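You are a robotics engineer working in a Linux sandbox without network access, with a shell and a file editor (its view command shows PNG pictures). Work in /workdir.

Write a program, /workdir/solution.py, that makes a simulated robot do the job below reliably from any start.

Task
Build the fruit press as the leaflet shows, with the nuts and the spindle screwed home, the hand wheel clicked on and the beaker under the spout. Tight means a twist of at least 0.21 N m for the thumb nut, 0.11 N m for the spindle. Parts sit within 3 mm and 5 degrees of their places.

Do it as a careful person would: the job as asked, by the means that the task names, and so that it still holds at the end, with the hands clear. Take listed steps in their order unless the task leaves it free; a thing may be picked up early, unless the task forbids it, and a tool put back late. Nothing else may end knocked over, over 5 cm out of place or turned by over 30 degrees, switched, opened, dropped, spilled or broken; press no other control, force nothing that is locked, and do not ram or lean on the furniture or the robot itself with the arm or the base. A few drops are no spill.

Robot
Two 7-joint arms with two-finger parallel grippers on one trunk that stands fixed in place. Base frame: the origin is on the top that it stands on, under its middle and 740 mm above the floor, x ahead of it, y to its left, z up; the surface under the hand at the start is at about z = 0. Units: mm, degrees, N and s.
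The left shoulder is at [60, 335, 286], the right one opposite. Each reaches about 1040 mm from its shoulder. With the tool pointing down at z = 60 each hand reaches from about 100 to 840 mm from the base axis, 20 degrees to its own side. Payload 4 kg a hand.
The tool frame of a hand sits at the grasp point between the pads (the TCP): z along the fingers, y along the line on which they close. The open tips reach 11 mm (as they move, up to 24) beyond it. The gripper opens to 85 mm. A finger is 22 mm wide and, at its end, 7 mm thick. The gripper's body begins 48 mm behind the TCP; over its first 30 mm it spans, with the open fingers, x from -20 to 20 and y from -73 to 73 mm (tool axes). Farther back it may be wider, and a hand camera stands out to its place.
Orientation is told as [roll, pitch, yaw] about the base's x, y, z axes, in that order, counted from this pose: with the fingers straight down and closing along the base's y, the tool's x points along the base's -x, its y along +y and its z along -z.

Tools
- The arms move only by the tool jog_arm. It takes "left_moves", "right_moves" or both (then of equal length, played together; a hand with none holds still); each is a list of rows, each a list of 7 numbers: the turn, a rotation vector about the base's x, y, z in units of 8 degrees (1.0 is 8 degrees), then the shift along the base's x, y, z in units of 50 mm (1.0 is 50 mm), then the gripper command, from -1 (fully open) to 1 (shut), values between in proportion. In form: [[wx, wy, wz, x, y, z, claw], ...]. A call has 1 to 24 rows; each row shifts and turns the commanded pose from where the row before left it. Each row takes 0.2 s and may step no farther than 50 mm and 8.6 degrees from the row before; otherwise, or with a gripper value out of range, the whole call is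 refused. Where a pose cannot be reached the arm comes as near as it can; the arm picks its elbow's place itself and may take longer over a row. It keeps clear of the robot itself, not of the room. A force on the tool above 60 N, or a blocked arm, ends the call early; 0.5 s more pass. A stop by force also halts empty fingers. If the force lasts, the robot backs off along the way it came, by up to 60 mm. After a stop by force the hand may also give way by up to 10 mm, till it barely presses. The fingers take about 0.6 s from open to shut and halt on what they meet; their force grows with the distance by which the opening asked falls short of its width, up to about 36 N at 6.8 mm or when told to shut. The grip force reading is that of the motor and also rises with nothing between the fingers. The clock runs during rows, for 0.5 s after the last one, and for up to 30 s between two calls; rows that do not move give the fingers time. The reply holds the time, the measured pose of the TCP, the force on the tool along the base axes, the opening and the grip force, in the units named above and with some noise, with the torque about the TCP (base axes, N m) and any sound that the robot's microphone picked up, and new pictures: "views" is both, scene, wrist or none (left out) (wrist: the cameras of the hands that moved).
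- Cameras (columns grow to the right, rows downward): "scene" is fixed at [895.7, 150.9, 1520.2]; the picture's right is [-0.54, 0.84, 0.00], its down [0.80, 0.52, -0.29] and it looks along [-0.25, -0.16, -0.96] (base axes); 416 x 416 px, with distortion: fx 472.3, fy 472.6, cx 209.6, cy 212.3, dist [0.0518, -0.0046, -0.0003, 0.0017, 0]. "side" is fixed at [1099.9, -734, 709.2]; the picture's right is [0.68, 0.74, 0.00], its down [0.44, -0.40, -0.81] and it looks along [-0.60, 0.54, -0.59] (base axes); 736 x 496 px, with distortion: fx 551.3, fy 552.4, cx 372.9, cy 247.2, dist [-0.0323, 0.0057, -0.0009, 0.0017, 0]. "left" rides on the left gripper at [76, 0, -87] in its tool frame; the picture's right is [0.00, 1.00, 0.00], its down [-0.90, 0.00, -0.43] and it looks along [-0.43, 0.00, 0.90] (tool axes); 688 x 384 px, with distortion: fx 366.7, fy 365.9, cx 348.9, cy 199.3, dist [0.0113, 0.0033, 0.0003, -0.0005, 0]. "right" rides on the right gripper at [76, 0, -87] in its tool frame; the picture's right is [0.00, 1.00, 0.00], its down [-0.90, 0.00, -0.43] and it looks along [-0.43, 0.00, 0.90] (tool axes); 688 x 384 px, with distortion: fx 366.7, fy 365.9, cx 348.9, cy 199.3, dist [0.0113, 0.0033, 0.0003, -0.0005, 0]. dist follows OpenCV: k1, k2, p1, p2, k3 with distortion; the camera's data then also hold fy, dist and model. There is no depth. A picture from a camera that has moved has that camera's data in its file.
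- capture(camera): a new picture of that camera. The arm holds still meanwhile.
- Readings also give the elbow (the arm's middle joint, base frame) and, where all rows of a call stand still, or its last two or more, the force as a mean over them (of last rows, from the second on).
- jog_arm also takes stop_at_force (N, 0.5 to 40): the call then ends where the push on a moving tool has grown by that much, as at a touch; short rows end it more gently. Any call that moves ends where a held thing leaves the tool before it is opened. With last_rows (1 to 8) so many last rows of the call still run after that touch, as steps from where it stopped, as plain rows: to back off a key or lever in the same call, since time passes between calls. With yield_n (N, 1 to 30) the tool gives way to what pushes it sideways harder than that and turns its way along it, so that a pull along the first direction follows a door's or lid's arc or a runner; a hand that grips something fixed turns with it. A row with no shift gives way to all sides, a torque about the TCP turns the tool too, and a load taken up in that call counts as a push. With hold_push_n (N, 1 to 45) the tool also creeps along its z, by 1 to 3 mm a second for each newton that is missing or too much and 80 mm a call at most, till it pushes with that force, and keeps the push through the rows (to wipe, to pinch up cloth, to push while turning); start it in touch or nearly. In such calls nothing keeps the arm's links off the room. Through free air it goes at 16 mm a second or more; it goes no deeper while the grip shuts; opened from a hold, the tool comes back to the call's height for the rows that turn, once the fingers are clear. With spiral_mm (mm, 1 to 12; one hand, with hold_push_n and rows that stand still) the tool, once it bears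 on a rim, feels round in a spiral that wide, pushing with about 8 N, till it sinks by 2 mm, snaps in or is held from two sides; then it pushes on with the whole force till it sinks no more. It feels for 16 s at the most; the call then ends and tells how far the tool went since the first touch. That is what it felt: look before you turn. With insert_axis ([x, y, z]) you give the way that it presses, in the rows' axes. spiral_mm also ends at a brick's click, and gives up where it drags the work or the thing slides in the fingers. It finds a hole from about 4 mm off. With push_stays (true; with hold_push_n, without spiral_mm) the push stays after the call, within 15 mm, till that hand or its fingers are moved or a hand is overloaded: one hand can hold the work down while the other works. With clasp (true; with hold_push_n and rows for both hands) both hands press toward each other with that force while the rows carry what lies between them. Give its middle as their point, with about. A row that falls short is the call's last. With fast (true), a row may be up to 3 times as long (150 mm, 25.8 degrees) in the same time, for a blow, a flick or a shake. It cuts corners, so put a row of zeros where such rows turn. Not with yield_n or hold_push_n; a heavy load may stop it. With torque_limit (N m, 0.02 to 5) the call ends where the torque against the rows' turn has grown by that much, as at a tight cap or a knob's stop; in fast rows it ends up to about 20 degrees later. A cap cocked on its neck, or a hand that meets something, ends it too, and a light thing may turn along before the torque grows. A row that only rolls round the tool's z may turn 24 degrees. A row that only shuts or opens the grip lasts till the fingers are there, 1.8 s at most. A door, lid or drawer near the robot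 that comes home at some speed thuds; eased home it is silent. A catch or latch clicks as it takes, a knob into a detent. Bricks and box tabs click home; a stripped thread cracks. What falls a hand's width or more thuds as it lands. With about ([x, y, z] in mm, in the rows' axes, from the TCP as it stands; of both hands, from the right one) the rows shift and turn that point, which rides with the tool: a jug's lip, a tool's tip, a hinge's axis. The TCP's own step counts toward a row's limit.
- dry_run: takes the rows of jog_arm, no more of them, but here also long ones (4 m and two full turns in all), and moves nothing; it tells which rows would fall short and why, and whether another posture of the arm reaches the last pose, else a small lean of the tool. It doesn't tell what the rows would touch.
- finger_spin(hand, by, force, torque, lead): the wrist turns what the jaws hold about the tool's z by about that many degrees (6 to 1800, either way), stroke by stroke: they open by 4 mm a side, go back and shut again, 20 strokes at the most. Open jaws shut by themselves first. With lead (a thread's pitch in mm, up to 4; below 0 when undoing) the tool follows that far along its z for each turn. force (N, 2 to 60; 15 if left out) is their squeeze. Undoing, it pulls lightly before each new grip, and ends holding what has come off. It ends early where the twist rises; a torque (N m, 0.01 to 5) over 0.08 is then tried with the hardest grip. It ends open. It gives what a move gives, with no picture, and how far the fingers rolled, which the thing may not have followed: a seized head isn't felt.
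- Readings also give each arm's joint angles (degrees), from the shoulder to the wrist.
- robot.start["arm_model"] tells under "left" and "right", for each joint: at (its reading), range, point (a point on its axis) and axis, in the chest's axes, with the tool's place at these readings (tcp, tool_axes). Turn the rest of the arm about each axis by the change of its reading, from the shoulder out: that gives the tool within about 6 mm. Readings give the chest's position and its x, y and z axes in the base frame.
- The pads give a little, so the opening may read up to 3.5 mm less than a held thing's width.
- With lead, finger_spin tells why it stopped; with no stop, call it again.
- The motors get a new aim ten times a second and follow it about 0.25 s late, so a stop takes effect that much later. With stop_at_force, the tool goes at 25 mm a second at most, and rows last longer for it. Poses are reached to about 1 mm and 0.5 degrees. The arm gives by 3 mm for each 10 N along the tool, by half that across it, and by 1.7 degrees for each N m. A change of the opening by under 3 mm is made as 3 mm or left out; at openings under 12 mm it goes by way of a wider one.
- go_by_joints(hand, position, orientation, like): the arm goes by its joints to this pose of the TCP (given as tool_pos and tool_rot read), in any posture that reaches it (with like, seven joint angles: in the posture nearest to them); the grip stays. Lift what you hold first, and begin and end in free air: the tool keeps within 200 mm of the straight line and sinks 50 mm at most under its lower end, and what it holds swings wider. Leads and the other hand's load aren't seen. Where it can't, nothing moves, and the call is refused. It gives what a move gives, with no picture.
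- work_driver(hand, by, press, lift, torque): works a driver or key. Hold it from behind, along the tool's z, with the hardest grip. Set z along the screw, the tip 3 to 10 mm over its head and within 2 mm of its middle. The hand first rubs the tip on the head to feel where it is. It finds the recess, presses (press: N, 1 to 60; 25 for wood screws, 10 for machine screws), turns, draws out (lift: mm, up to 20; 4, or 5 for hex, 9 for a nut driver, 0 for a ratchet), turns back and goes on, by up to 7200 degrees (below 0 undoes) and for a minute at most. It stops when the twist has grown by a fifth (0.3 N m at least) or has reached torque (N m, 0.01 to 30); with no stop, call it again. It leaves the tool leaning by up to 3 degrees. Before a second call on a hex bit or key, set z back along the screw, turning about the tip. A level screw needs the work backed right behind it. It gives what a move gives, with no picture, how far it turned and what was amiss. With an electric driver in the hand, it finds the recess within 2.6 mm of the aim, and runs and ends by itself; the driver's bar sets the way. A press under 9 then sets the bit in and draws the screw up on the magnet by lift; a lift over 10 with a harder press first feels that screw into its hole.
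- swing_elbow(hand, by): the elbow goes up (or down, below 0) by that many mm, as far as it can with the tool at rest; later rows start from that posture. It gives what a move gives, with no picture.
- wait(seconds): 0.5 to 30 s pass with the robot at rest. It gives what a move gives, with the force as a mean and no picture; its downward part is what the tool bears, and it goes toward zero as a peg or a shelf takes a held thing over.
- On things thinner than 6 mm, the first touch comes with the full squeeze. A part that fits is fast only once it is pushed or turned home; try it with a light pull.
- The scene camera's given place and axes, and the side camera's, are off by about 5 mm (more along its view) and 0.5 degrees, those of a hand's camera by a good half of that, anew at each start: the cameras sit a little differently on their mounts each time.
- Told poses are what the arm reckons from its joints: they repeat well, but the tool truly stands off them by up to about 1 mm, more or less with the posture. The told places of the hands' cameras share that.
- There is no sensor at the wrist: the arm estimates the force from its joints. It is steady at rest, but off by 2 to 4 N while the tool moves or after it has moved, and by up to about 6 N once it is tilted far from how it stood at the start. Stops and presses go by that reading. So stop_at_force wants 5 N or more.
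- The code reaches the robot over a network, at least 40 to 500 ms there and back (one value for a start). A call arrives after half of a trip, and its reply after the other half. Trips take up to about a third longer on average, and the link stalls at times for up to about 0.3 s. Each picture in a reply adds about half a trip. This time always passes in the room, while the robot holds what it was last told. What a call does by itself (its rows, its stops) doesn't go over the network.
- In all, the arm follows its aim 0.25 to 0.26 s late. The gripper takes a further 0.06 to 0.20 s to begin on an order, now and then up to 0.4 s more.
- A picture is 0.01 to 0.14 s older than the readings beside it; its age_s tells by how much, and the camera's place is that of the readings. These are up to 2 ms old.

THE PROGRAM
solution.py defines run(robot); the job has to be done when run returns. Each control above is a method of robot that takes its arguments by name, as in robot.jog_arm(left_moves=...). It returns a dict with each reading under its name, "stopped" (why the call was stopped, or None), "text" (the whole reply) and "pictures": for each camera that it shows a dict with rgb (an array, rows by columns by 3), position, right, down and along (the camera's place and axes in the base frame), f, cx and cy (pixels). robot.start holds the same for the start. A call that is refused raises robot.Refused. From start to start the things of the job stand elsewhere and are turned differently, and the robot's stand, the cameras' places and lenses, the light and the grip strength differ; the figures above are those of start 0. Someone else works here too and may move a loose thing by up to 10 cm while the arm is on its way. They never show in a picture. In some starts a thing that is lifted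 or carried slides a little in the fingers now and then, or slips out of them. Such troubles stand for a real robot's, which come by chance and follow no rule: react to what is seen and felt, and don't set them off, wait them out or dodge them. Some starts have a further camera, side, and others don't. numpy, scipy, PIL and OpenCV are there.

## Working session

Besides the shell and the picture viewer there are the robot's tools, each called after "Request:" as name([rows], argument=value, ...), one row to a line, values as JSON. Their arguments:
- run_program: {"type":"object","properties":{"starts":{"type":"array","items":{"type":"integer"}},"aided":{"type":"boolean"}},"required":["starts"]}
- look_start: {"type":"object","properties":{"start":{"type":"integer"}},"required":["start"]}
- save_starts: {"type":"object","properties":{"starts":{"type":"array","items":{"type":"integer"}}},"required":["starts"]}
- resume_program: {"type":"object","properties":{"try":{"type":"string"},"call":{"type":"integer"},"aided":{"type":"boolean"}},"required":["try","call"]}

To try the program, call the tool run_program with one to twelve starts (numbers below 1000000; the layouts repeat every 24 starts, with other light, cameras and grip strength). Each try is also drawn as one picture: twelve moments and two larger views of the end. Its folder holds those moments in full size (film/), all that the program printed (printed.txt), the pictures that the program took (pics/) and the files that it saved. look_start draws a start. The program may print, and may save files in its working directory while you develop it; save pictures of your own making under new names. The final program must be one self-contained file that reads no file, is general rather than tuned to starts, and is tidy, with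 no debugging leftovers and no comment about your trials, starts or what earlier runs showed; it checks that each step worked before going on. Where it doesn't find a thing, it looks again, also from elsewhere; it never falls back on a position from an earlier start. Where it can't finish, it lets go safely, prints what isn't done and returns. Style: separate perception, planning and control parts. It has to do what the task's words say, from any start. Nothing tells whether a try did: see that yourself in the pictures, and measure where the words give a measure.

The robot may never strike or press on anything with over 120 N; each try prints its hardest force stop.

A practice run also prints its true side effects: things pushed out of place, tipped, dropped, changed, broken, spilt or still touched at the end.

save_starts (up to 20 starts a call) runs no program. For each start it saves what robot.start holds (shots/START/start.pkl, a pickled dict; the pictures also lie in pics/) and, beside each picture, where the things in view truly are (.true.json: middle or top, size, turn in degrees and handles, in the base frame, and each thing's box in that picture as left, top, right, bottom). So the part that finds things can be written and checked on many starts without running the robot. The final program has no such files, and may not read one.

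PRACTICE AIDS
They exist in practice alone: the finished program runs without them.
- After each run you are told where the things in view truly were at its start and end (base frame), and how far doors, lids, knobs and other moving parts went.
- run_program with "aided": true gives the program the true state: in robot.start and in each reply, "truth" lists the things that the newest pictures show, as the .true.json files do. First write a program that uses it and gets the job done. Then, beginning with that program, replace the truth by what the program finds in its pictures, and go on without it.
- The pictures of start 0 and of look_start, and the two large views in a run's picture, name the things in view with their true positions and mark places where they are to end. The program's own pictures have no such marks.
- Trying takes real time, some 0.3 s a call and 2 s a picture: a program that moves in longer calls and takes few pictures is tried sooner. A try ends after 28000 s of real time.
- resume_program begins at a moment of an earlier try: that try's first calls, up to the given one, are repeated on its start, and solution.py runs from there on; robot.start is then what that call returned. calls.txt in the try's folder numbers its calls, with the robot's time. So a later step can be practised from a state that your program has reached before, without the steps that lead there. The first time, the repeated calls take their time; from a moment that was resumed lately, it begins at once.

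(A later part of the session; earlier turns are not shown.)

Request:
run_program(starts=[157,158,159,160,161,162,163,164,165,166,167,168])

```text
start 157: the program ran to its end; ended at 1988 s after 506 calls; force stops 0; side effects: none; picture: runs/025_start157/film.png
truly, at the start (base frame, mm): fruit press base middle [532.0, 249.0, 123.0], turned 93.0 degrees; stave middle [733.0, -117.0, 57.0], turned -78.0 degrees; stave middle [722.0, -66.0, 57.0], turned -78.0 degrees; stave middle [711.0, -15.0, 57.0], turned -78.0 degrees; stave middle [699.0, 36.0, 57.0], turned -78.0 degrees; stave middle [678.0, -129.0, 57.0], turned -78.0 degrees; stave middle [667.0, -78.0, 57.0], turned -78.0 degrees; stave middle [656.0, -27.0, 57.0], turned -78.0 degrees; stave middle [645.0, 23.0, 57.0], turned -78.0 degrees; black hoop middle [470.0, 501.0, 8.0], turned 83.0 degrees; brass hoop middle [481.0, 22.0, 8.0], turned 86.0 degrees; plunger middle [551.0, -115.0, 51.0], turned 78.0 degrees; cross beam middle [739.0, 586.0, 10.0], turned 93.0 degrees; juice beaker middle [724.0, 294.0, 24.0], turned 90.0 degrees; thumb nut middle [628.0, 436.0, 12.0], turned 67.0 degrees; thumb nut middle [658.0, 511.0, 12.0], turned 120.0 degrees
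truly, at the end (base frame, mm): fruit press base middle [532.0, 249.0, 123.0], turned 93.0 degrees; stave middle [506.0, 196.0, 127.0], turned -176.0 degrees; stave middle [500.0, 297.0, 127.0], turned 3.0 degrees; stave middle [452.0, 243.0, 127.0], turned 94.0 degrees; stave middle [541.0, 213.0, 127.0], turned -131.0 degrees; stave middle [554.0, 250.0, 127.0], turned -86.0 degrees; stave middle [537.0, 285.0, 127.0], turned -42.0 degrees; stave middle [465.0, 280.0, 127.0], turned 48.0 degrees; stave middle [469.0, 208.0, 127.0], turned 139.0 degrees; black hoop middle [503.0, 246.0, 118.0], turned 94.0 degrees; brass hoop middle [504.0, 246.0, 162.0], turned 94.0 degrees; plunger middle [503.0, 246.0, 141.0], turned 112.0 degrees; cross beam middle [504.0, 246.0, 225.0], turned -87.0 degrees; juice beaker middle [609.0, 253.0, 36.0], turned 18.0 degrees; thumb nut middle [497.0, 349.0, 247.0], turned -170.0 degrees; thumb nut middle [509.0, 145.0, 247.0], turned 54.0 degrees
169 Trying again, as the black hoop did not come along with the fingers.
246 Trying again, as the left arm was stopped: a drop was injected.
310 Trying again, as the nut is not where it should be.
350 Trying again, as the left arm was stopped: a drop was injected.
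395 Trying again, as the left arm was stopped: a drop was injected.
476 Trying again, as the left arm was stopped: a drop was injected.
506 The press is built.
built 17 calls 506 real 3676 cpu 489

start 158: the program ran to its end; ended at 2111 s after 498 calls; force stops 0; side effects: none; picture: runs/025_start158/film.png
truly, at the start (base frame, mm): fruit press base middle [496.0, 248.0, 123.0], turned 96.0 degrees; stave middle [723.0, -146.0, 57.0], turned -90.0 degrees; stave middle [723.0, -94.0, 57.0], turned -90.0 degrees; stave middle [724.0, -42.0, 57.0], turned -90.0 degrees; stave middle [724.0, 10.0, 57.0], turned -90.0 degrees; stave middle [667.0, -146.0, 57.0], turned -90.0 degrees; stave middle [667.0, -94.0, 57.0], turned -90.0 degrees; stave middle [668.0, -42.0, 57.0], turned -90.0 degrees; stave middle [668.0, 10.0, 57.0], turned -90.0 degrees; black hoop middle [495.0, 497.0, 8.0], turned 102.0 degrees; brass hoop middle [514.0, 18.0, 8.0], turned 80.0 degrees; plunger middle [518.0, -123.0, 51.0], turned 65.0 degrees; cross beam middle [750.0, 524.0, 10.0], turned 90.0 degrees; juice beaker middle [685.0, 233.0, 24.0], turned 113.0 degrees; thumb nut middle [657.0, 366.0, 12.0], turned 82.0 degrees; thumb nut middle [647.0, 453.0, 12.0], turned 126.0 degrees
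truly, at the end (base frame, mm): fruit press base middle [496.0, 248.0, 123.0], turned 96.0 degrees; stave middle [472.0, 195.0, 127.0], turned -174.0 degrees; stave middle [462.0, 296.0, 127.0], turned 6.0 degrees; stave middle [417.0, 239.0, 127.0], turned 96.0 degrees; stave middle [507.0, 213.0, 127.0], turned -129.0 degrees; stave middle [518.0, 250.0, 127.0], turned -84.0 degrees; stave middle [499.0, 284.0, 127.0], turned -39.0 degrees; stave middle [427.0, 277.0, 127.0], turned 50.0 degrees; stave middle [436.0, 205.0, 127.0], turned 141.0 degrees; black hoop middle [467.0, 245.0, 118.0], turned 95.0 degrees; brass hoop middle [467.0, 245.0, 162.0], turned 96.0 degrees; plunger middle [466.0, 245.0, 141.0], turned 33.0 degrees; cross beam middle [467.0, 245.0, 225.0], turned -84.0 degrees; juice beaker middle [685.0, 233.0, 24.0], turned 113.0 degrees; thumb nut middle [456.0, 347.0, 247.0], turned 60.0 degrees; thumb nut middle [478.0, 144.0, 247.0], turned 62.0 degrees
171 Trying again, as the left arm was stopped: a drop was injected.
210 Trying again, as the left arm was stopped: a drop was injected.
242 Trying again, as the plunger is not where it should be.
278 Trying again, as the left arm was stopped: a drop was injected.
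364 Trying again, as the left arm was stopped: a drop was injected.
497 Giving up on a step:
498 Not fitted: spindle, wheel, beaker.
built 14 calls 498 real 3915 cpu 721

start 159: the program ran to its end; ended at 1668 s after 410 calls; force stops 0; side effects: none; picture: runs/025_start159/film.png
truly, at the start (base frame, mm): fruit press base middle [564.0, 253.0, 123.0], turned 90.0 degrees; stave middle [737.0, -80.0, 57.0], turned -85.0 degrees; stave middle [732.0, -28.0, 57.0], turned -85.0 degrees; stave middle [727.0, 24.0, 57.0], turned -85.0 degrees; stave middle [723.0, 76.0, 57.0], turned -85.0 degrees; stave middle [681.0, -85.0, 57.0], turned -85.0 degrees; stave middle [676.0, -33.0, 57.0], turned -85.0 degrees; stave middle [672.0, 19.0, 57.0], turned -85.0 degrees; stave middle [667.0, 71.0, 57.0], turned -85.0 degrees; black hoop middle [467.0, 499.0, 8.0], turned 87.0 degrees; brass hoop middle [514.0, 39.0, 8.0], turned 98.0 degrees; plunger middle [489.0, -113.0, 51.0], turned 87.0 degrees; cross beam middle [729.0, 522.0, 10.0], turned 98.0 degrees; juice beaker middle [737.0, 353.0, 24.0], turned 72.0 degrees; thumb nut middle [628.0, 421.0, 12.0], turned 118.0 degrees; thumb nut middle [611.0, 481.0, 12.0], turned 113.0 degrees
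truly, at the end (base frame, mm): fruit press base middle [563.0, 253.0, 123.0], turned 90.0 degrees; stave middle [534.0, 201.0, 127.0], turned 180.0 degrees; stave middle [534.0, 304.0, 127.0], turned 0.0 degrees; stave middle [483.0, 253.0, 127.0], turned 90.0 degrees; stave middle [570.0, 217.0, 127.0], turned -135.0 degrees; stave middle [585.0, 252.0, 127.0], turned -90.0 degrees; stave middle [570.0, 288.0, 127.0], turned -45.0 degrees; stave middle [497.0, 289.0, 127.0], turned 45.0 degrees; stave middle [498.0, 217.0, 127.0], turned 135.0 degrees; black hoop middle [534.0, 253.0, 118.0], turned 90.0 degrees; brass hoop middle [534.0, 253.0, 162.0], turned 90.0 degrees; plunger middle [535.0, 253.0, 141.0], turned 117.0 degrees; cross beam middle [534.0, 252.0, 225.0], turned -90.0 degrees; juice beaker middle [639.0, 253.0, 36.0], turned 157.0 degrees; thumb nut middle [534.0, 151.0, 247.0], turned 60.0 degrees; thumb nut middle [534.0, 355.0, 247.0], turned 82.0 degrees
188 Trying again, as the left arm was stopped: a drop was injected.
254 Trying again, as the nut is not where it should be.
293 Trying again, as the left arm was stopped: a drop was injected.
379 Trying again, as the left arm was stopped: a drop was injected.
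410 The press is built.
built 17 calls 410 real 3266 cpu 377

start 160: the program ran to its end; ended at 1944 s after 487 calls; force stops 0; side effects: none; picture: runs/025_start160/film.png
truly, at the start (base frame, mm): fruit press base middle [561.0, 258.0, 123.0], turned 100.0 degrees; stave middle [698.0, -122.0, 57.0], turned -101.0 degrees; stave middle [707.0, -71.0, 57.0], turned -101.0 degrees; stave middle [717.0, -20.0, 57.0], turned -101.0 degrees; stave middle [726.0, 32.0, 57.0], turned -101.0 degrees; stave middle [642.0, -111.0, 57.0], turned -101.0 degrees; stave middle [652.0, -60.0, 57.0], turned -101.0 degrees; stave middle [662.0, -9.0, 57.0], turned -101.0 degrees; stave middle [671.0, 42.0, 57.0], turned -101.0 degrees; black hoop middle [475.0, 499.0, 8.0], turned 84.0 degrees; brass hoop middle [512.0, 33.0, 8.0], turned 100.0 degrees; plunger middle [554.0, -153.0, 51.0], turned 99.0 degrees; cross beam middle [749.0, 511.0, 10.0], turned 84.0 degrees; juice beaker middle [738.0, 306.0, 24.0], turned 114.0 degrees; thumb nut middle [604.0, 451.0, 12.0], turned 55.0 degrees; thumb nut middle [669.0, 491.0, 12.0], turned 83.0 degrees
truly, at the end (base frame, mm): fruit press base middle [561.0, 258.0, 123.0], turned 100.0 degrees; stave middle [541.0, 203.0, 127.0], turned -170.0 degrees; stave middle [523.0, 303.0, 127.0], turned 10.0 degrees; stave middle [582.0, 262.0, 127.0], turned -80.0 degrees; stave middle [503.0, 211.0, 127.0], turned 145.0 degrees; stave middle [482.0, 245.0, 127.0], turned 100.0 degrees; stave middle [561.0, 295.0, 127.0], turned -35.0 degrees; stave middle [574.0, 224.0, 127.0], turned -125.0 degrees; stave middle [490.0, 283.0, 127.0], turned 55.0 degrees; black hoop middle [532.0, 252.0, 118.0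], turned 100.0 degrees; brass hoop middle [532.0, 253.0, 162.0], turned 101.0 degrees; plunger middle [532.0, 253.0, 141.0], turned 139.0 degrees; cross beam middle [533.0, 253.0, 225.0], turned -80.0 degrees; juice beaker middle [635.0, 271.0, 36.0], turned 64.0 degrees; thumb nut middle [514.0, 354.0, 247.0], turned -127.0 degrees; thumb nut middle [550.0, 153.0, 247.0], turned 24.0 degrees
183 Trying again, as the left arm was stopped: a drop was injected.
274 Trying again, as the left arm was stopped: a drop was injected.
319 Trying again, as the left arm was stopped: a drop was injected.
336 Trying again, as the nut is not where it should be.
416 Trying again, as the left arm was stopped: a drop was injected.
487 The press is built.
built 17 calls 487 real 3606 cpu 474

start 161: the program ran to its end; ended at 2105 s after 545 calls; force stops 0; side effects: none; picture: runs/025_start161/film.png
truly, at the start (base frame, mm): fruit press base middle [555.0, 248.0, 123.0], turned 84.0 degrees; stave middle [743.0, -137.0, 57.0], turned -74.0 degrees; stave middle [729.0, -87.0, 57.0], turned -74.0 degrees; stave middle [714.0, -37.0, 57.0], turned -74.0 degrees; stave middle [700.0, 12.0, 57.0], turned -74.0 degrees; stave middle [689.0, -153.0, 57.0], turned -74.0 degrees; stave middle [675.0, -103.0, 57.0], turned -74.0 degrees; stave middle [661.0, -53.0, 57.0], turned -74.0 degrees; stave middle [646.0, -3.0, 57.0], turned -74.0 degrees; black hoop middle [437.0, 500.0, 8.0], turned 96.0 degrees; brass hoop middle [514.0, 35.0, 8.0], turned 96.0 degrees; plunger middle [551.0, -100.0, 51.0], turned 75.0 degrees; cross beam middle [726.0, 555.0, 10.0], turned 81.0 degrees; juice beaker middle [741.0, 236.0, 24.0], turned 116.0 degrees; thumb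 nut middle [610.0, 466.0, 12.0], turned 70.0 degrees; thumb nut middle [560.0, 521.0, 12.0], turned 69.0 degrees
truly, at the end (base frame, mm): fruit press base middle [555.0, 248.0, 123.0], turned 84.0 degrees; stave middle [486.0, 219.0, 127.0], turned 129.0 degrees; stave middle [532.0, 301.0, 127.0], turned -6.0 degrees; stave middle [476.0, 256.0, 127.0], turned 85.0 degrees; stave middle [566.0, 283.0, 127.0], turned -51.0 degrees; stave middle [521.0, 201.0, 127.0], turned 174.0 degrees; stave middle [577.0, 246.0, 127.0], turned -96.0 degrees; stave middle [558.0, 212.0, 127.0], turned -140.0 degrees; stave middle [494.0, 290.0, 127.0], turned 39.0 degrees; black hoop middle [526.0, 250.0, 118.0], turned 83.0 degrees; brass hoop middle [527.0, 250.0, 162.0], turned -97.0 degrees; plunger middle [526.0, 250.0, 141.0], turned 118.0 degrees; cross beam middle [526.0, 250.0, 225.0], turned -96.0 degrees; juice beaker middle [632.0, 240.0, 36.0], turned -56.0 degrees; thumb nut middle [516.0, 150.0, 247.0], turned 11.0 degrees; thumb nut middle [537.0, 353.0, 247.0], turned 35.0 degrees
218 Trying again, as the left arm was stopped: a drop was injected.
281 Trying again, as the left arm was stopped: a drop was injected.
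300 Trying again, as the plunger is not where it should be.
364 Trying again, as the left arm was stopped: a drop was injected.
473 Trying again, as the left arm was stopped: a drop was injected.
545 The press is built.
built 17 calls 545 real 4054 cpu 607

start 162: the program ran to its end; ended at 2152 s after 550 calls; force stops 0; side effects: none; picture: runs/025_start162/film.png
truly, at the start (base frame, mm): fruit press base middle [521.0, 264.0, 123.0], turned 91.0 degrees; stave middle [738.0, -12.0, 57.0], turned -98.0 degrees; stave middle [745.0, 40.0, 57.0], turned -98.0 degrees; stave middle [752.0, 91.0, 57.0], turned -98.0 degrees; stave middle [760.0, 143.0, 57.0], turned -98.0 degrees; stave middle [682.0, -4.0, 57.0], turned -98.0 degrees; stave middle [690.0, 48.0, 57.0], turned -98.0 degrees; stave middle [697.0, 99.0, 57.0], turned -98.0 degrees; stave middle [704.0, 151.0, 57.0], turned -98.0 degrees; black hoop middle [492.0, 501.0, 8.0], turned 78.0 degrees; brass hoop middle [523.0, 39.0, 8.0], turned 89.0 degrees; plunger middle [656.0, -114.0, 51.0], turned 75.0 degrees; cross beam middle [743.0, 541.0, 10.0], turned 85.0 degrees; juice beaker middle [731.0, 243.0, 24.0], turned 117.0 degrees; thumb nut middle [678.0, 409.0, 12.0], turned 82.0 degrees; thumb nut middle [627.0, 510.0, 12.0], turned 104.0 degrees
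truly, at the end (base frame, mm): fruit press base middle [521.0, 264.0, 123.0], turned 91.0 degrees; stave middle [493.0, 213.0, 127.0], turned -179.0 degrees; stave middle [491.0, 315.0, 127.0], turned 1.0 degrees; stave middle [543.0, 264.0, 127.0], turned -89.0 degrees; stave middle [456.0, 227.0, 127.0], turned 136.0 degrees; stave middle [441.0, 263.0, 127.0], turned 91.0 degrees; stave middle [527.0, 300.0, 127.0], turned -44.0 degrees; stave middle [528.0, 228.0, 127.0], turned -134.0 degrees; stave middle [456.0, 299.0, 127.0], turned 46.0 degrees; black hoop middle [492.0, 264.0, 118.0], turned 91.0 degrees; brass hoop middle [493.0, 264.0, 162.0], turned 91.0 degrees; plunger middle [493.0, 263.0, 141.0], turned 40.0 degrees; cross beam middle [491.0, 263.0, 225.0], turned -89.0 degrees; juice beaker middle [597.0, 266.0, 36.0], turned -68.0 degrees; thumb nut middle [494.0, 162.0, 247.0], turned 26.0 degrees; thumb nut middle [490.0, 366.0, 247.0], turned 67.0 degrees
181 Trying again, as the left arm was stopped: a drop was injected.
236 Trying again, as the left arm was stopped: a drop was injected.
297 Trying again, as the beam is wedged.
315 Trying again, as the beam did not come along with the fingers.
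332 Trying again, as the beam did not come along with the fingers.
373 Trying again, as the left arm was stopped: a drop was injected.
503 Trying again, as the left arm was stopped: a drop was injected.
550 The press is built.
built 17 calls 550 real 4315 cpu 663

start 163: the program ran to its end; ended at 1963 s after 474 calls; force stops 0; side effects: none; picture: runs/025_start163/film.png
truly, at the start (base frame, mm): fruit press base middle [561.0, 251.0, 123.0], turned 83.0 degrees; stave middle [756.0, -121.0, 57.0], turned -80.0 degrees; stave middle [747.0, -70.0, 57.0], turned -80.0 degrees; stave middle [738.0, -19.0, 57.0], turned -80.0 degrees; stave middle [728.0, 32.0, 57.0], turned -80.0 degrees; stave middle [701.0, -131.0, 57.0], turned -80.0 degrees; stave middle [691.0, -80.0, 57.0], turned -80.0 degrees; stave middle [682.0, -29.0, 57.0], turned -80.0 degrees; stave middle [673.0, 23.0, 57.0], turned -80.0 degrees; black hoop middle [493.0, 487.0, 8.0], turned 94.0 degrees; brass hoop middle [480.0, 25.0, 8.0], turned 105.0 degrees; plunger middle [497.0, -142.0, 51.0], turned 68.0 degrees; cross beam middle [736.0, 588.0, 10.0], turned 79.0 degrees; juice beaker middle [731.0, 268.0, 24.0], turned 80.0 degrees; thumb nut middle [733.0, 421.0, 12.0], turned 109.0 degrees; thumb nut middle [647.0, 418.0, 12.0], turned 84.0 degrees
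truly, at the end (base frame, mm): fruit press base middle [561.0, 251.0, 123.0], turned 83.0 degrees; stave middle [526.0, 205.0, 127.0], turned 173.0 degrees; stave middle [538.0, 306.0, 127.0], turned -7.0 degrees; stave middle [481.0, 261.0, 127.0], turned 83.0 degrees; stave middle [563.0, 215.0, 127.0], turned -141.0 degrees; stave middle [583.0, 249.0, 127.0], turned -97.0 degrees; stave middle [572.0, 287.0, 127.0], turned -52.0 degrees; stave middle [501.0, 295.0, 127.0], turned 38.0 degrees; stave middle [492.0, 224.0, 127.0], turned 128.0 degrees; black hoop middle [533.0, 255.0, 118.0], turned 83.0 degrees; brass hoop middle [533.0, 256.0, 162.0], turned 83.0 degrees; plunger middle [533.0, 255.0, 141.0], turned 106.0 degrees; cross beam middle [532.0, 256.0, 225.0], turned -98.0 degrees; juice beaker middle [637.0, 242.0, 36.0], turned 175.0 degrees; thumb nut middle [544.0, 356.0, 247.0], turned 34.0 degrees; thumb nut middle [519.0, 154.0, 247.0], turned 21.0 degrees
173 Trying again, as the left arm was stopped: a drop was injected.
265 Trying again, as the left arm was stopped: a drop was injected.
403 Trying again, as the left arm was stopped: a drop was injected.
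444 Trying again, as the left arm was stopped: a drop was injected.
474 The press is built.
built 17 calls 474 real 3757 cpu 473

start 164: the program ran to its end; ended at 2039 s after 491 calls; force stops 0; side effects: none; picture: runs/025_start164/film.png
truly, at the start (base frame, mm): fruit press base middle [557.0, 230.0, 123.0], turned 90.0 degrees; stave middle [735.0, -90.0, 57.0], turned -91.0 degrees; stave middle [735.0, -38.0, 57.0], turned -91.0 degrees; stave middle [736.0, 14.0, 57.0], turned -91.0 degrees; stave middle [737.0, 66.0, 57.0], turned -91.0 degrees; stave middle [679.0, -89.0, 57.0], turned -91.0 degrees; stave middle [679.0, -37.0, 57.0], turned -91.0 degrees; stave middle [680.0, 15.0, 57.0], turned -91.0 degrees; stave middle [681.0, 67.0, 57.0], turned -91.0 degrees; black hoop middle [466.0, 451.0, 8.0], turned 97.0 degrees; brass hoop middle [560.0, 19.0, 8.0], turned 91.0 degrees; plunger middle [580.0, -136.0, 51.0], turned 103.0 degrees; cross beam middle [746.0, 582.0, 10.0], turned 90.0 degrees; juice beaker middle [726.0, 317.0, 24.0], turned 111.0 degrees; thumb nut middle [667.0, 420.0, 12.0], turned 65.0 degrees; thumb nut middle [600.0, 450.0, 12.0], turned 124.0 degrees
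truly, at the end (base frame, mm): fruit press base middle [557.0, 230.0, 123.0], turned 90.0 degrees; stave middle [527.0, 179.0, 127.0], turned 179.0 degrees; stave middle [528.0, 281.0, 127.0], turned 0.0 degrees; stave middle [477.0, 230.0, 127.0], turned 90.0 degrees; stave middle [564.0, 266.0, 127.0], turned -45.0 degrees; stave middle [579.0, 229.0, 127.0], turned -90.0 degrees; stave middle [564.0, 194.0, 127.0], turned -135.0 degrees; stave middle [492.0, 266.0, 127.0], turned 44.0 degrees; stave middle [492.0, 194.0, 127.0], turned 135.0 degrees; black hoop middle [528.0, 229.0, 118.0], turned 90.0 degrees; brass hoop middle [529.0, 230.0, 162.0], turned 90.0 degrees; plunger middle [528.0, 230.0, 141.0], turned 127.0 degrees; cross beam middle [528.0, 230.0, 225.0], turned 90.0 degrees; juice beaker middle [634.0, 230.0, 36.0], turned 73.0 degrees; thumb nut middle [528.0, 128.0, 247.0], turned -13.0 degrees; thumb nut middle [528.0, 332.0, 247.0], turned 84.0 degrees
185 Trying again, as the left arm was stopped: a drop was injected.
224 Trying again, as the left arm was stopped: a drop was injected.
282 Trying again, as the left arm was stopped: a drop was injected.
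389 Trying again, as the left arm was stopped: a drop was injected.
438 Trying again, as the left arm was stopped: stopped in row 13 (left hand): the arm was blocked (forearm on something outside); the 
491 The press is built.
built 17 calls 491 real 3726 cpu 487

start 165: the program ran to its end; ended at 2020 s after 455 calls; force stops 0; side effects: none; picture: runs/025_start165/film.png
truly, at the start (base frame, mm): fruit press base middle [532.0, 257.0, 123.0], turned 100.0 degrees; stave middle [697.0, -153.0, 57.0], turned -93.0 degrees; stave middle [700.0, -102.0, 57.0], turned -93.0 degrees; stave middle [703.0, -50.0, 57.0], turned -93.0 degrees; stave middle [705.0, 2.0, 57.0], turned -93.0 degrees; stave middle [641.0, -151.0, 57.0], turned -93.0 degrees; stave middle [644.0, -99.0, 57.0], turned -93.0 degrees; stave middle [647.0, -47.0, 57.0], turned -93.0 degrees; stave middle [649.0, 5.0, 57.0], turned -93.0 degrees; black hoop middle [453.0, 497.0, 8.0], turned 98.0 degrees; brass hoop middle [504.0, 26.0, 8.0], turned 84.0 degrees; plunger middle [404.0, -104.0, 51.0], turned 98.0 degrees; cross beam middle [716.0, 513.0, 10.0], turned 85.0 degrees; juice beaker middle [731.0, 307.0, 24.0], turned 91.0 degrees; thumb nut middle [603.0, 472.0, 12.0], turned 95.0 degrees; thumb nut middle [577.0, 556.0, 12.0], turned 87.0 degrees
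truly, at the end (base frame, mm): fruit press base middle [532.0, 257.0, 123.0], turned 100.0 degrees; stave middle [512.0, 202.0, 127.0], turned -170.0 degrees; stave middle [495.0, 303.0, 127.0], turned 10.0 degrees; stave middle [453.0, 244.0, 127.0], turned 100.0 degrees; stave middle [545.0, 223.0, 127.0], turned -125.0 degrees; stave middle [554.0, 260.0, 127.0], turned -80.0 degrees; stave middle [532.0, 294.0, 127.0], turned -35.0 degrees; stave middle [462.0, 282.0, 127.0], turned 54.0 degrees; stave middle [474.0, 211.0, 127.0], turned 144.0 degrees; black hoop middle [504.0, 252.0, 118.0], turned 100.0 degrees; brass hoop middle [503.0, 252.0, 162.0], turned 100.0 degrees; plunger middle [504.0, 252.0, 141.0], turned 144.0 degrees; cross beam middle [504.0, 251.0, 225.0], turned -81.0 degrees; juice beaker middle [607.0, 270.0, 36.0], turned -171.0 degrees; thumb nut middle [486.0, 353.0, 247.0], turned 53.0 degrees; thumb nut middle [521.0, 152.0, 247.0], turned 9.0 degrees
186 Trying again, as the left arm was stopped: a drop was injected.
225 Trying again, as the left arm was stopped: a drop was injected.
260 Trying again, as the left arm was stopped: stopped in row 6 (left hand): the held thing left the tool; the commanded pose is now t
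321 Trying again, as the left arm was stopped: a drop was injected.
365 Trying again, as the left arm was stopped: a drop was injected.
455 The press is built.
built 17 calls 455 real 3649 cpu 438

start 166: the program ran to its end; ended at 1832 s after 464 calls; force stops 0; side effects: none; picture: runs/025_start166/film.png
truly, at the start (base frame, mm): fruit press base middle [564.0, 255.0, 123.0], turned 95.0 degrees; stave middle [699.0, -141.0, 57.0], turned -101.0 degrees; stave middle [710.0, -90.0, 57.0], turned -101.0 degrees; stave middle [720.0, -39.0, 57.0], turned -101.0 degrees; stave middle [730.0, 12.0, 57.0], turned -101.0 degrees; stave middle [644.0, -130.0, 57.0], turned -101.0 degrees; stave middle [655.0, -79.0, 57.0], turned -101.0 degrees; stave middle [665.0, -28.0, 57.0], turned -101.0 degrees; stave middle [675.0, 23.0, 57.0], turned -101.0 degrees; black hoop middle [507.0, 485.0, 8.0], turned 91.0 degrees; brass hoop middle [510.0, 17.0, 8.0], turned 89.0 degrees; plunger middle [475.0, -139.0, 51.0], turned 91.0 degrees; cross beam middle [750.0, 571.0, 10.0], turned 97.0 degrees; juice beaker middle [755.0, 331.0, 24.0], turned 81.0 degrees; thumb nut middle [708.0, 418.0, 12.0], turned 85.0 degrees; thumb nut middle [663.0, 514.0, 12.0], turned 61.0 degrees
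truly, at the end (base frame, mm): fruit press base middle [564.0, 255.0, 123.0], turned 95.0 degrees; stave middle [539.0, 202.0, 127.0], turned -175.0 degrees; stave middle [530.0, 303.0, 127.0], turned 5.0 degrees; stave middle [585.0, 257.0, 127.0], turned -85.0 degrees; stave middle [502.0, 213.0, 127.0], turned 140.0 degrees; stave middle [484.0, 247.0, 127.0], turned 95.0 degrees; stave middle [567.0, 291.0, 127.0], turned -40.0 degrees; stave middle [574.0, 219.0, 127.0], turned -129.0 degrees; stave middle [495.0, 285.0, 127.0], turned 50.0 degrees; black hoop middle [534.0, 252.0, 118.0], turned 95.0 degrees; brass hoop middle [535.0, 252.0, 162.0], turned 95.0 degrees; plunger middle [535.0, 252.0, 141.0], turned 123.0 degrees; cross beam middle [534.0, 253.0, 225.0], turned 95.0 degrees; juice beaker middle [640.0, 262.0, 36.0], turned -169.0 degrees; thumb nut middle [525.0, 354.0, 247.0], turned 90.0 degrees; thumb nut middle [543.0, 151.0, 247.0], turned -6.0 degrees
183 Trying again, as the left arm was stopped: a drop was injected.
238 Trying again, as the left arm was stopped: a drop was injected.
276 Trying again, as the left arm was stopped: a drop was injected.
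316 Trying again, as the left arm was stopped: a drop was injected.
417 Trying again, as the wheel is not where it should be.
464 The press is built.
built 17 calls 464 real 3456 cpu 425

start 167: the program ran to its end; ended at 1841 s after 449 calls; force stops 0; side effects: none; picture: runs/025_start167/film.png
truly, at the start (base frame, mm): fruit press base middle [575.0, 264.0, 123.0], turned 87.0 degrees; stave middle [697.0, -132.0, 57.0], turned -99.0 degrees; stave middle [706.0, -81.0, 57.0], turned -99.0 degrees; stave middle [714.0, -29.0, 57.0], turned -99.0 degrees; stave middle [722.0, 22.0, 57.0], turned -99.0 degrees; stave middle [642.0, -123.0, 57.0], turned -99.0 degrees; stave middle [650.0, -71.0, 57.0], turned -99.0 degrees; stave middle [659.0, -20.0, 57.0], turned -99.0 degrees; stave middle [667.0, 31.0, 57.0], turned -99.0 degrees; black hoop middle [522.0, 471.0, 8.0], turned 87.0 degrees; brass hoop middle [525.0, 30.0, 8.0], turned 90.0 degrees; plunger middle [512.0, -129.0, 51.0], turned 92.0 degrees; cross beam middle [728.0, 528.0, 10.0], turned 80.0 degrees; juice beaker middle [739.0, 312.0, 24.0], turned 79.0 degrees; thumb nut middle [643.0, 439.0, 12.0], turned 81.0 degrees; thumb nut middle [639.0, 517.0, 12.0], turned 101.0 degrees
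truly, at the end (base frame, mm): fruit press base middle [575.0, 264.0, 123.0], turned 87.0 degrees; stave middle [543.0, 215.0, 127.0], turned 177.0 degrees; stave middle [548.0, 317.0, 127.0], turned -3.0 degrees; stave middle [596.0, 262.0, 127.0], turned -93.0 degrees; stave middle [508.0, 231.0, 127.0], turned 132.0 degrees; stave middle [495.0, 268.0, 127.0], turned 87.0 degrees; stave middle [584.0, 299.0, 127.0], turned -48.0 degrees; stave middle [580.0, 227.0, 127.0], turned -138.0 degrees; stave middle [512.0, 303.0, 127.0], turned 42.0 degrees; black hoop middle [545.0, 266.0, 118.0], turned 87.0 degrees; brass hoop middle [546.0, 266.0, 162.0], turned 87.0 degrees; plunger middle [546.0, 266.0, 141.0], turned 134.0 degrees; cross beam middle [545.0, 265.0, 225.0], turned -93.0 degrees; juice beaker middle [651.0, 260.0, 36.0], turned -168.0 degrees; thumb nut middle [551.0, 367.0, 247.0], turned 25.0 degrees; thumb nut middle [540.0, 163.0, 247.0], turned 29.0 degrees
197 Trying again, as the brass hoop is not where it should be.
250 Trying again, as the left arm was stopped: a drop was injected.
290 Trying again, as the left arm was stopped: a drop was injected.
335 Trying again, as the left arm was stopped: a drop was injected.
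419 Trying again, as the left arm was stopped: a drop was injected.
449 The press is built.
built 17 calls 449 real 3488 cpu 428

start 168: the program ran to its end; ended at 1372 s after 452 calls; force stops 0; side effects: none; picture: runs/025_start168/film.png
truly, at the start (base frame, mm): fruit press base middle [402.0, -80.0, 123.0], turned 133.0 degrees; stave middle [778.0, -250.0, 57.0], turned -40.0 degrees; stave middle [739.0, -216.0, 57.0], turned -40.0 degrees; stave middle [699.0, -183.0, 57.0], turned -40.0 degrees; stave middle [660.0, -149.0, 57.0], turned -40.0 degrees; stave middle [742.0, -293.0, 57.0], turned -40.0 degrees; stave middle [703.0, -259.0, 57.0], turned -40.0 degrees; stave middle [663.0, -225.0, 57.0], turned -40.0 degrees; stave middle [623.0, -192.0, 57.0], turned -40.0 degrees; black hoop middle [226.0, 31.0, 8.0], turned 137.0 degrees; brass hoop middle [510.0, -269.0, 8.0], turned 140.0 degrees; plunger middle [577.0, -403.0, 51.0], turned 159.0 degrees; cross beam middle [270.0, 264.0, 10.0], turned 137.0 degrees; juice beaker middle [462.0, 70.0, 24.0], turned 139.0 degrees; thumb nut middle [384.0, 133.0, 12.0], turned 119.0 degrees; thumb nut middle [305.0, 128.0, 12.0], turned 123.0 degrees
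truly, at the end (base frame, mm): fruit press base middle [402.0, -80.0, 123.0], turned 133.0 degrees; stave middle [416.0, -138.0, 127.0], turned -136.0 degrees; stave middle [346.0, -63.0, 127.0], turned 44.0 degrees; stave middle [344.0, -135.0, 127.0], turned 133.0 degrees; stave middle [432.0, -102.0, 127.0], turned -91.0 degrees; stave middle [419.0, -65.0, 127.0], turned -47.0 degrees; stave middle [383.0, -49.0, 127.0], turned -2.0 degrees; stave middle [330.0, -99.0, 127.0], turned 88.0 degrees; stave middle [379.0, -151.0, 127.0], turned 179.0 degrees; black hoop middle [382.0, -100.0, 118.0], turned 133.0 degrees; brass hoop middle [382.0, -100.0, 162.0], turned 133.0 degrees; plunger middle [382.0, -100.0, 141.0], turned -142.0 degrees; cross beam middle [383.0, -99.0, 245.0], turned -48.0 degrees; juice beaker middle [462.0, 70.0, 24.0], turned 139.0 degrees; thumb nut middle [384.0, 133.0, 12.0], turned 119.0 degrees; thumb nut middle [305.0, 128.0, 12.0], turned 123.0 degrees
147 Trying again, as the stave does not go into its place.
230 Trying again, as the left arm was stopped: a drop was injected.
313 Trying again, as the beam is wedged.
331 Trying again, as the beam did not come along with the fingers.
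349 Trying again, as the beam did not come along with the fingers.
366 Trying again, as the beam did not come along with the fingers.
384 Trying again, as the beam did not come along with the fingers.
404 Trying again, as the beam did not come along with the fingers.
421 Trying again, as the beam did not come along with the fingers.
442 Trying again, as the beam did not come along with the fingers.
451 Giving up on a step:
452 Not fitted: beam, nut, nut, spindle, wheel, beaker.
built 11 calls 452 real 3289 cpu 770
```

```bash
cd /workdir/dev; ls; grep -n "DROP\|hunt \|Trying" /workdir/runs/025_start158/log.txt | cut -c1-220 | head -60
```

```text
base.py
build.py
e1.py
e10.py
e11.py
e12.py
e13.py
e14.py
e2.py
e3.py
e4.py
e5.py
e6.py
e7.py
e8.py
e9.py
ed.py
ex1.py
ex10.py
ex11.py
ex2.py
ex3.py
ex4.py
ex5.py
ex6.py
ex7.py
ex8.py
ex9.py
fake.py
final_a.py
final_b.py
hooks.py
kin0.py
lg.sh
lib.py
lx.sh
mc.py
meas.py
mont.py
rp.py
sh.sh
src
src_v1
src_v2
src_v3
src_v4
src_v5
src_v6
src_v7
src_v8
t1.py
t10.py
t11.py
t12.py
t13.py
t14.py
t15.py
t16.py
t17.py
t18.py
t19.py
t2.py
t20.py
t21.py
t22.py
t23.py
t24.py
t25.py
t26.py
t27.py
t28.py
t29.py
t3.py
t30.py
t31.py
t4.py
t40.py
t41.py
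t42.py
t43.py
t44.py
t45.py
t46.py
t47.py
t48.py
t49.py
t5.py
t50.py
t51.py
t51b.py
t52.py
t53.py
t54.py
t6.py
t60.py
t61.py
t62.py
t63.py
t64.py
t65.py
t7.py
t70.py
t71.py
t72.py
t73.py
t74.py
t75.py
t76.py
t77.py
t78.py
t79.py
t8.py
t80.py
t81.py
t82.py
t83.py
t84.py
t85.py
t9.py
97:DROPS [8, 9, 11, 14] jam 0
343:DROP black hoop [483.9 396.9 270.1]
344:## Trying again, as the left arm was stopped: a drop was injected.
362:## hunt black hoop 315 [487. 456.   8.] 0
421:DROP brass hoop [513.8  18.9 268.3]
422:## Trying again, as the left arm was stopped: a drop was injected.
440:## hunt brass hoop 375 [508.  17.   8.] 0
480:## Trying again, as the plunger is not where it should be.
494:## hunt plunger 228 [ 558. -170.   51.] 0
539:DROP beam [749.8 523.8  78.2]
540:## Trying again, as the left arm was stopped: a drop was injected.
559:## hunt beam 442 [748. 524.  10.] 0
676:DROP spindle [494.8 478.2  74.2]
677:## Trying again, as the left arm was stopped: a drop was injected.
695:## hunt spindle -8 [434. 177. 128.] 95
720:## hunt spindle -2 [551. 224.  98.] 150
736:## hunt spindle -1 [250.  70.  99.] 38
753:## hunt spindle -63 [407. 858.  17.] 110
768:## hunt spindle -18 [795. 192.  24.] 114
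784:## hunt spindle -26 [805.  43.  13.] 84
799:## hunt spindle -13 [489. 599.  15.] 89
814:## hunt spindle -48 [ 50. 321.  12.] 86
831:## hunt spindle 1 [ 284. -131.   38.] 58
867:## hunt spindle -16 [ 281. -127.   38.] 61
881:## hunt spindle -13 [460. 154. 117.] 125
896:## hunt spindle -11 [ 515. -483.   41.] 23
910:## hunt spindle -29 [ 709. -486.   11.] 83
```

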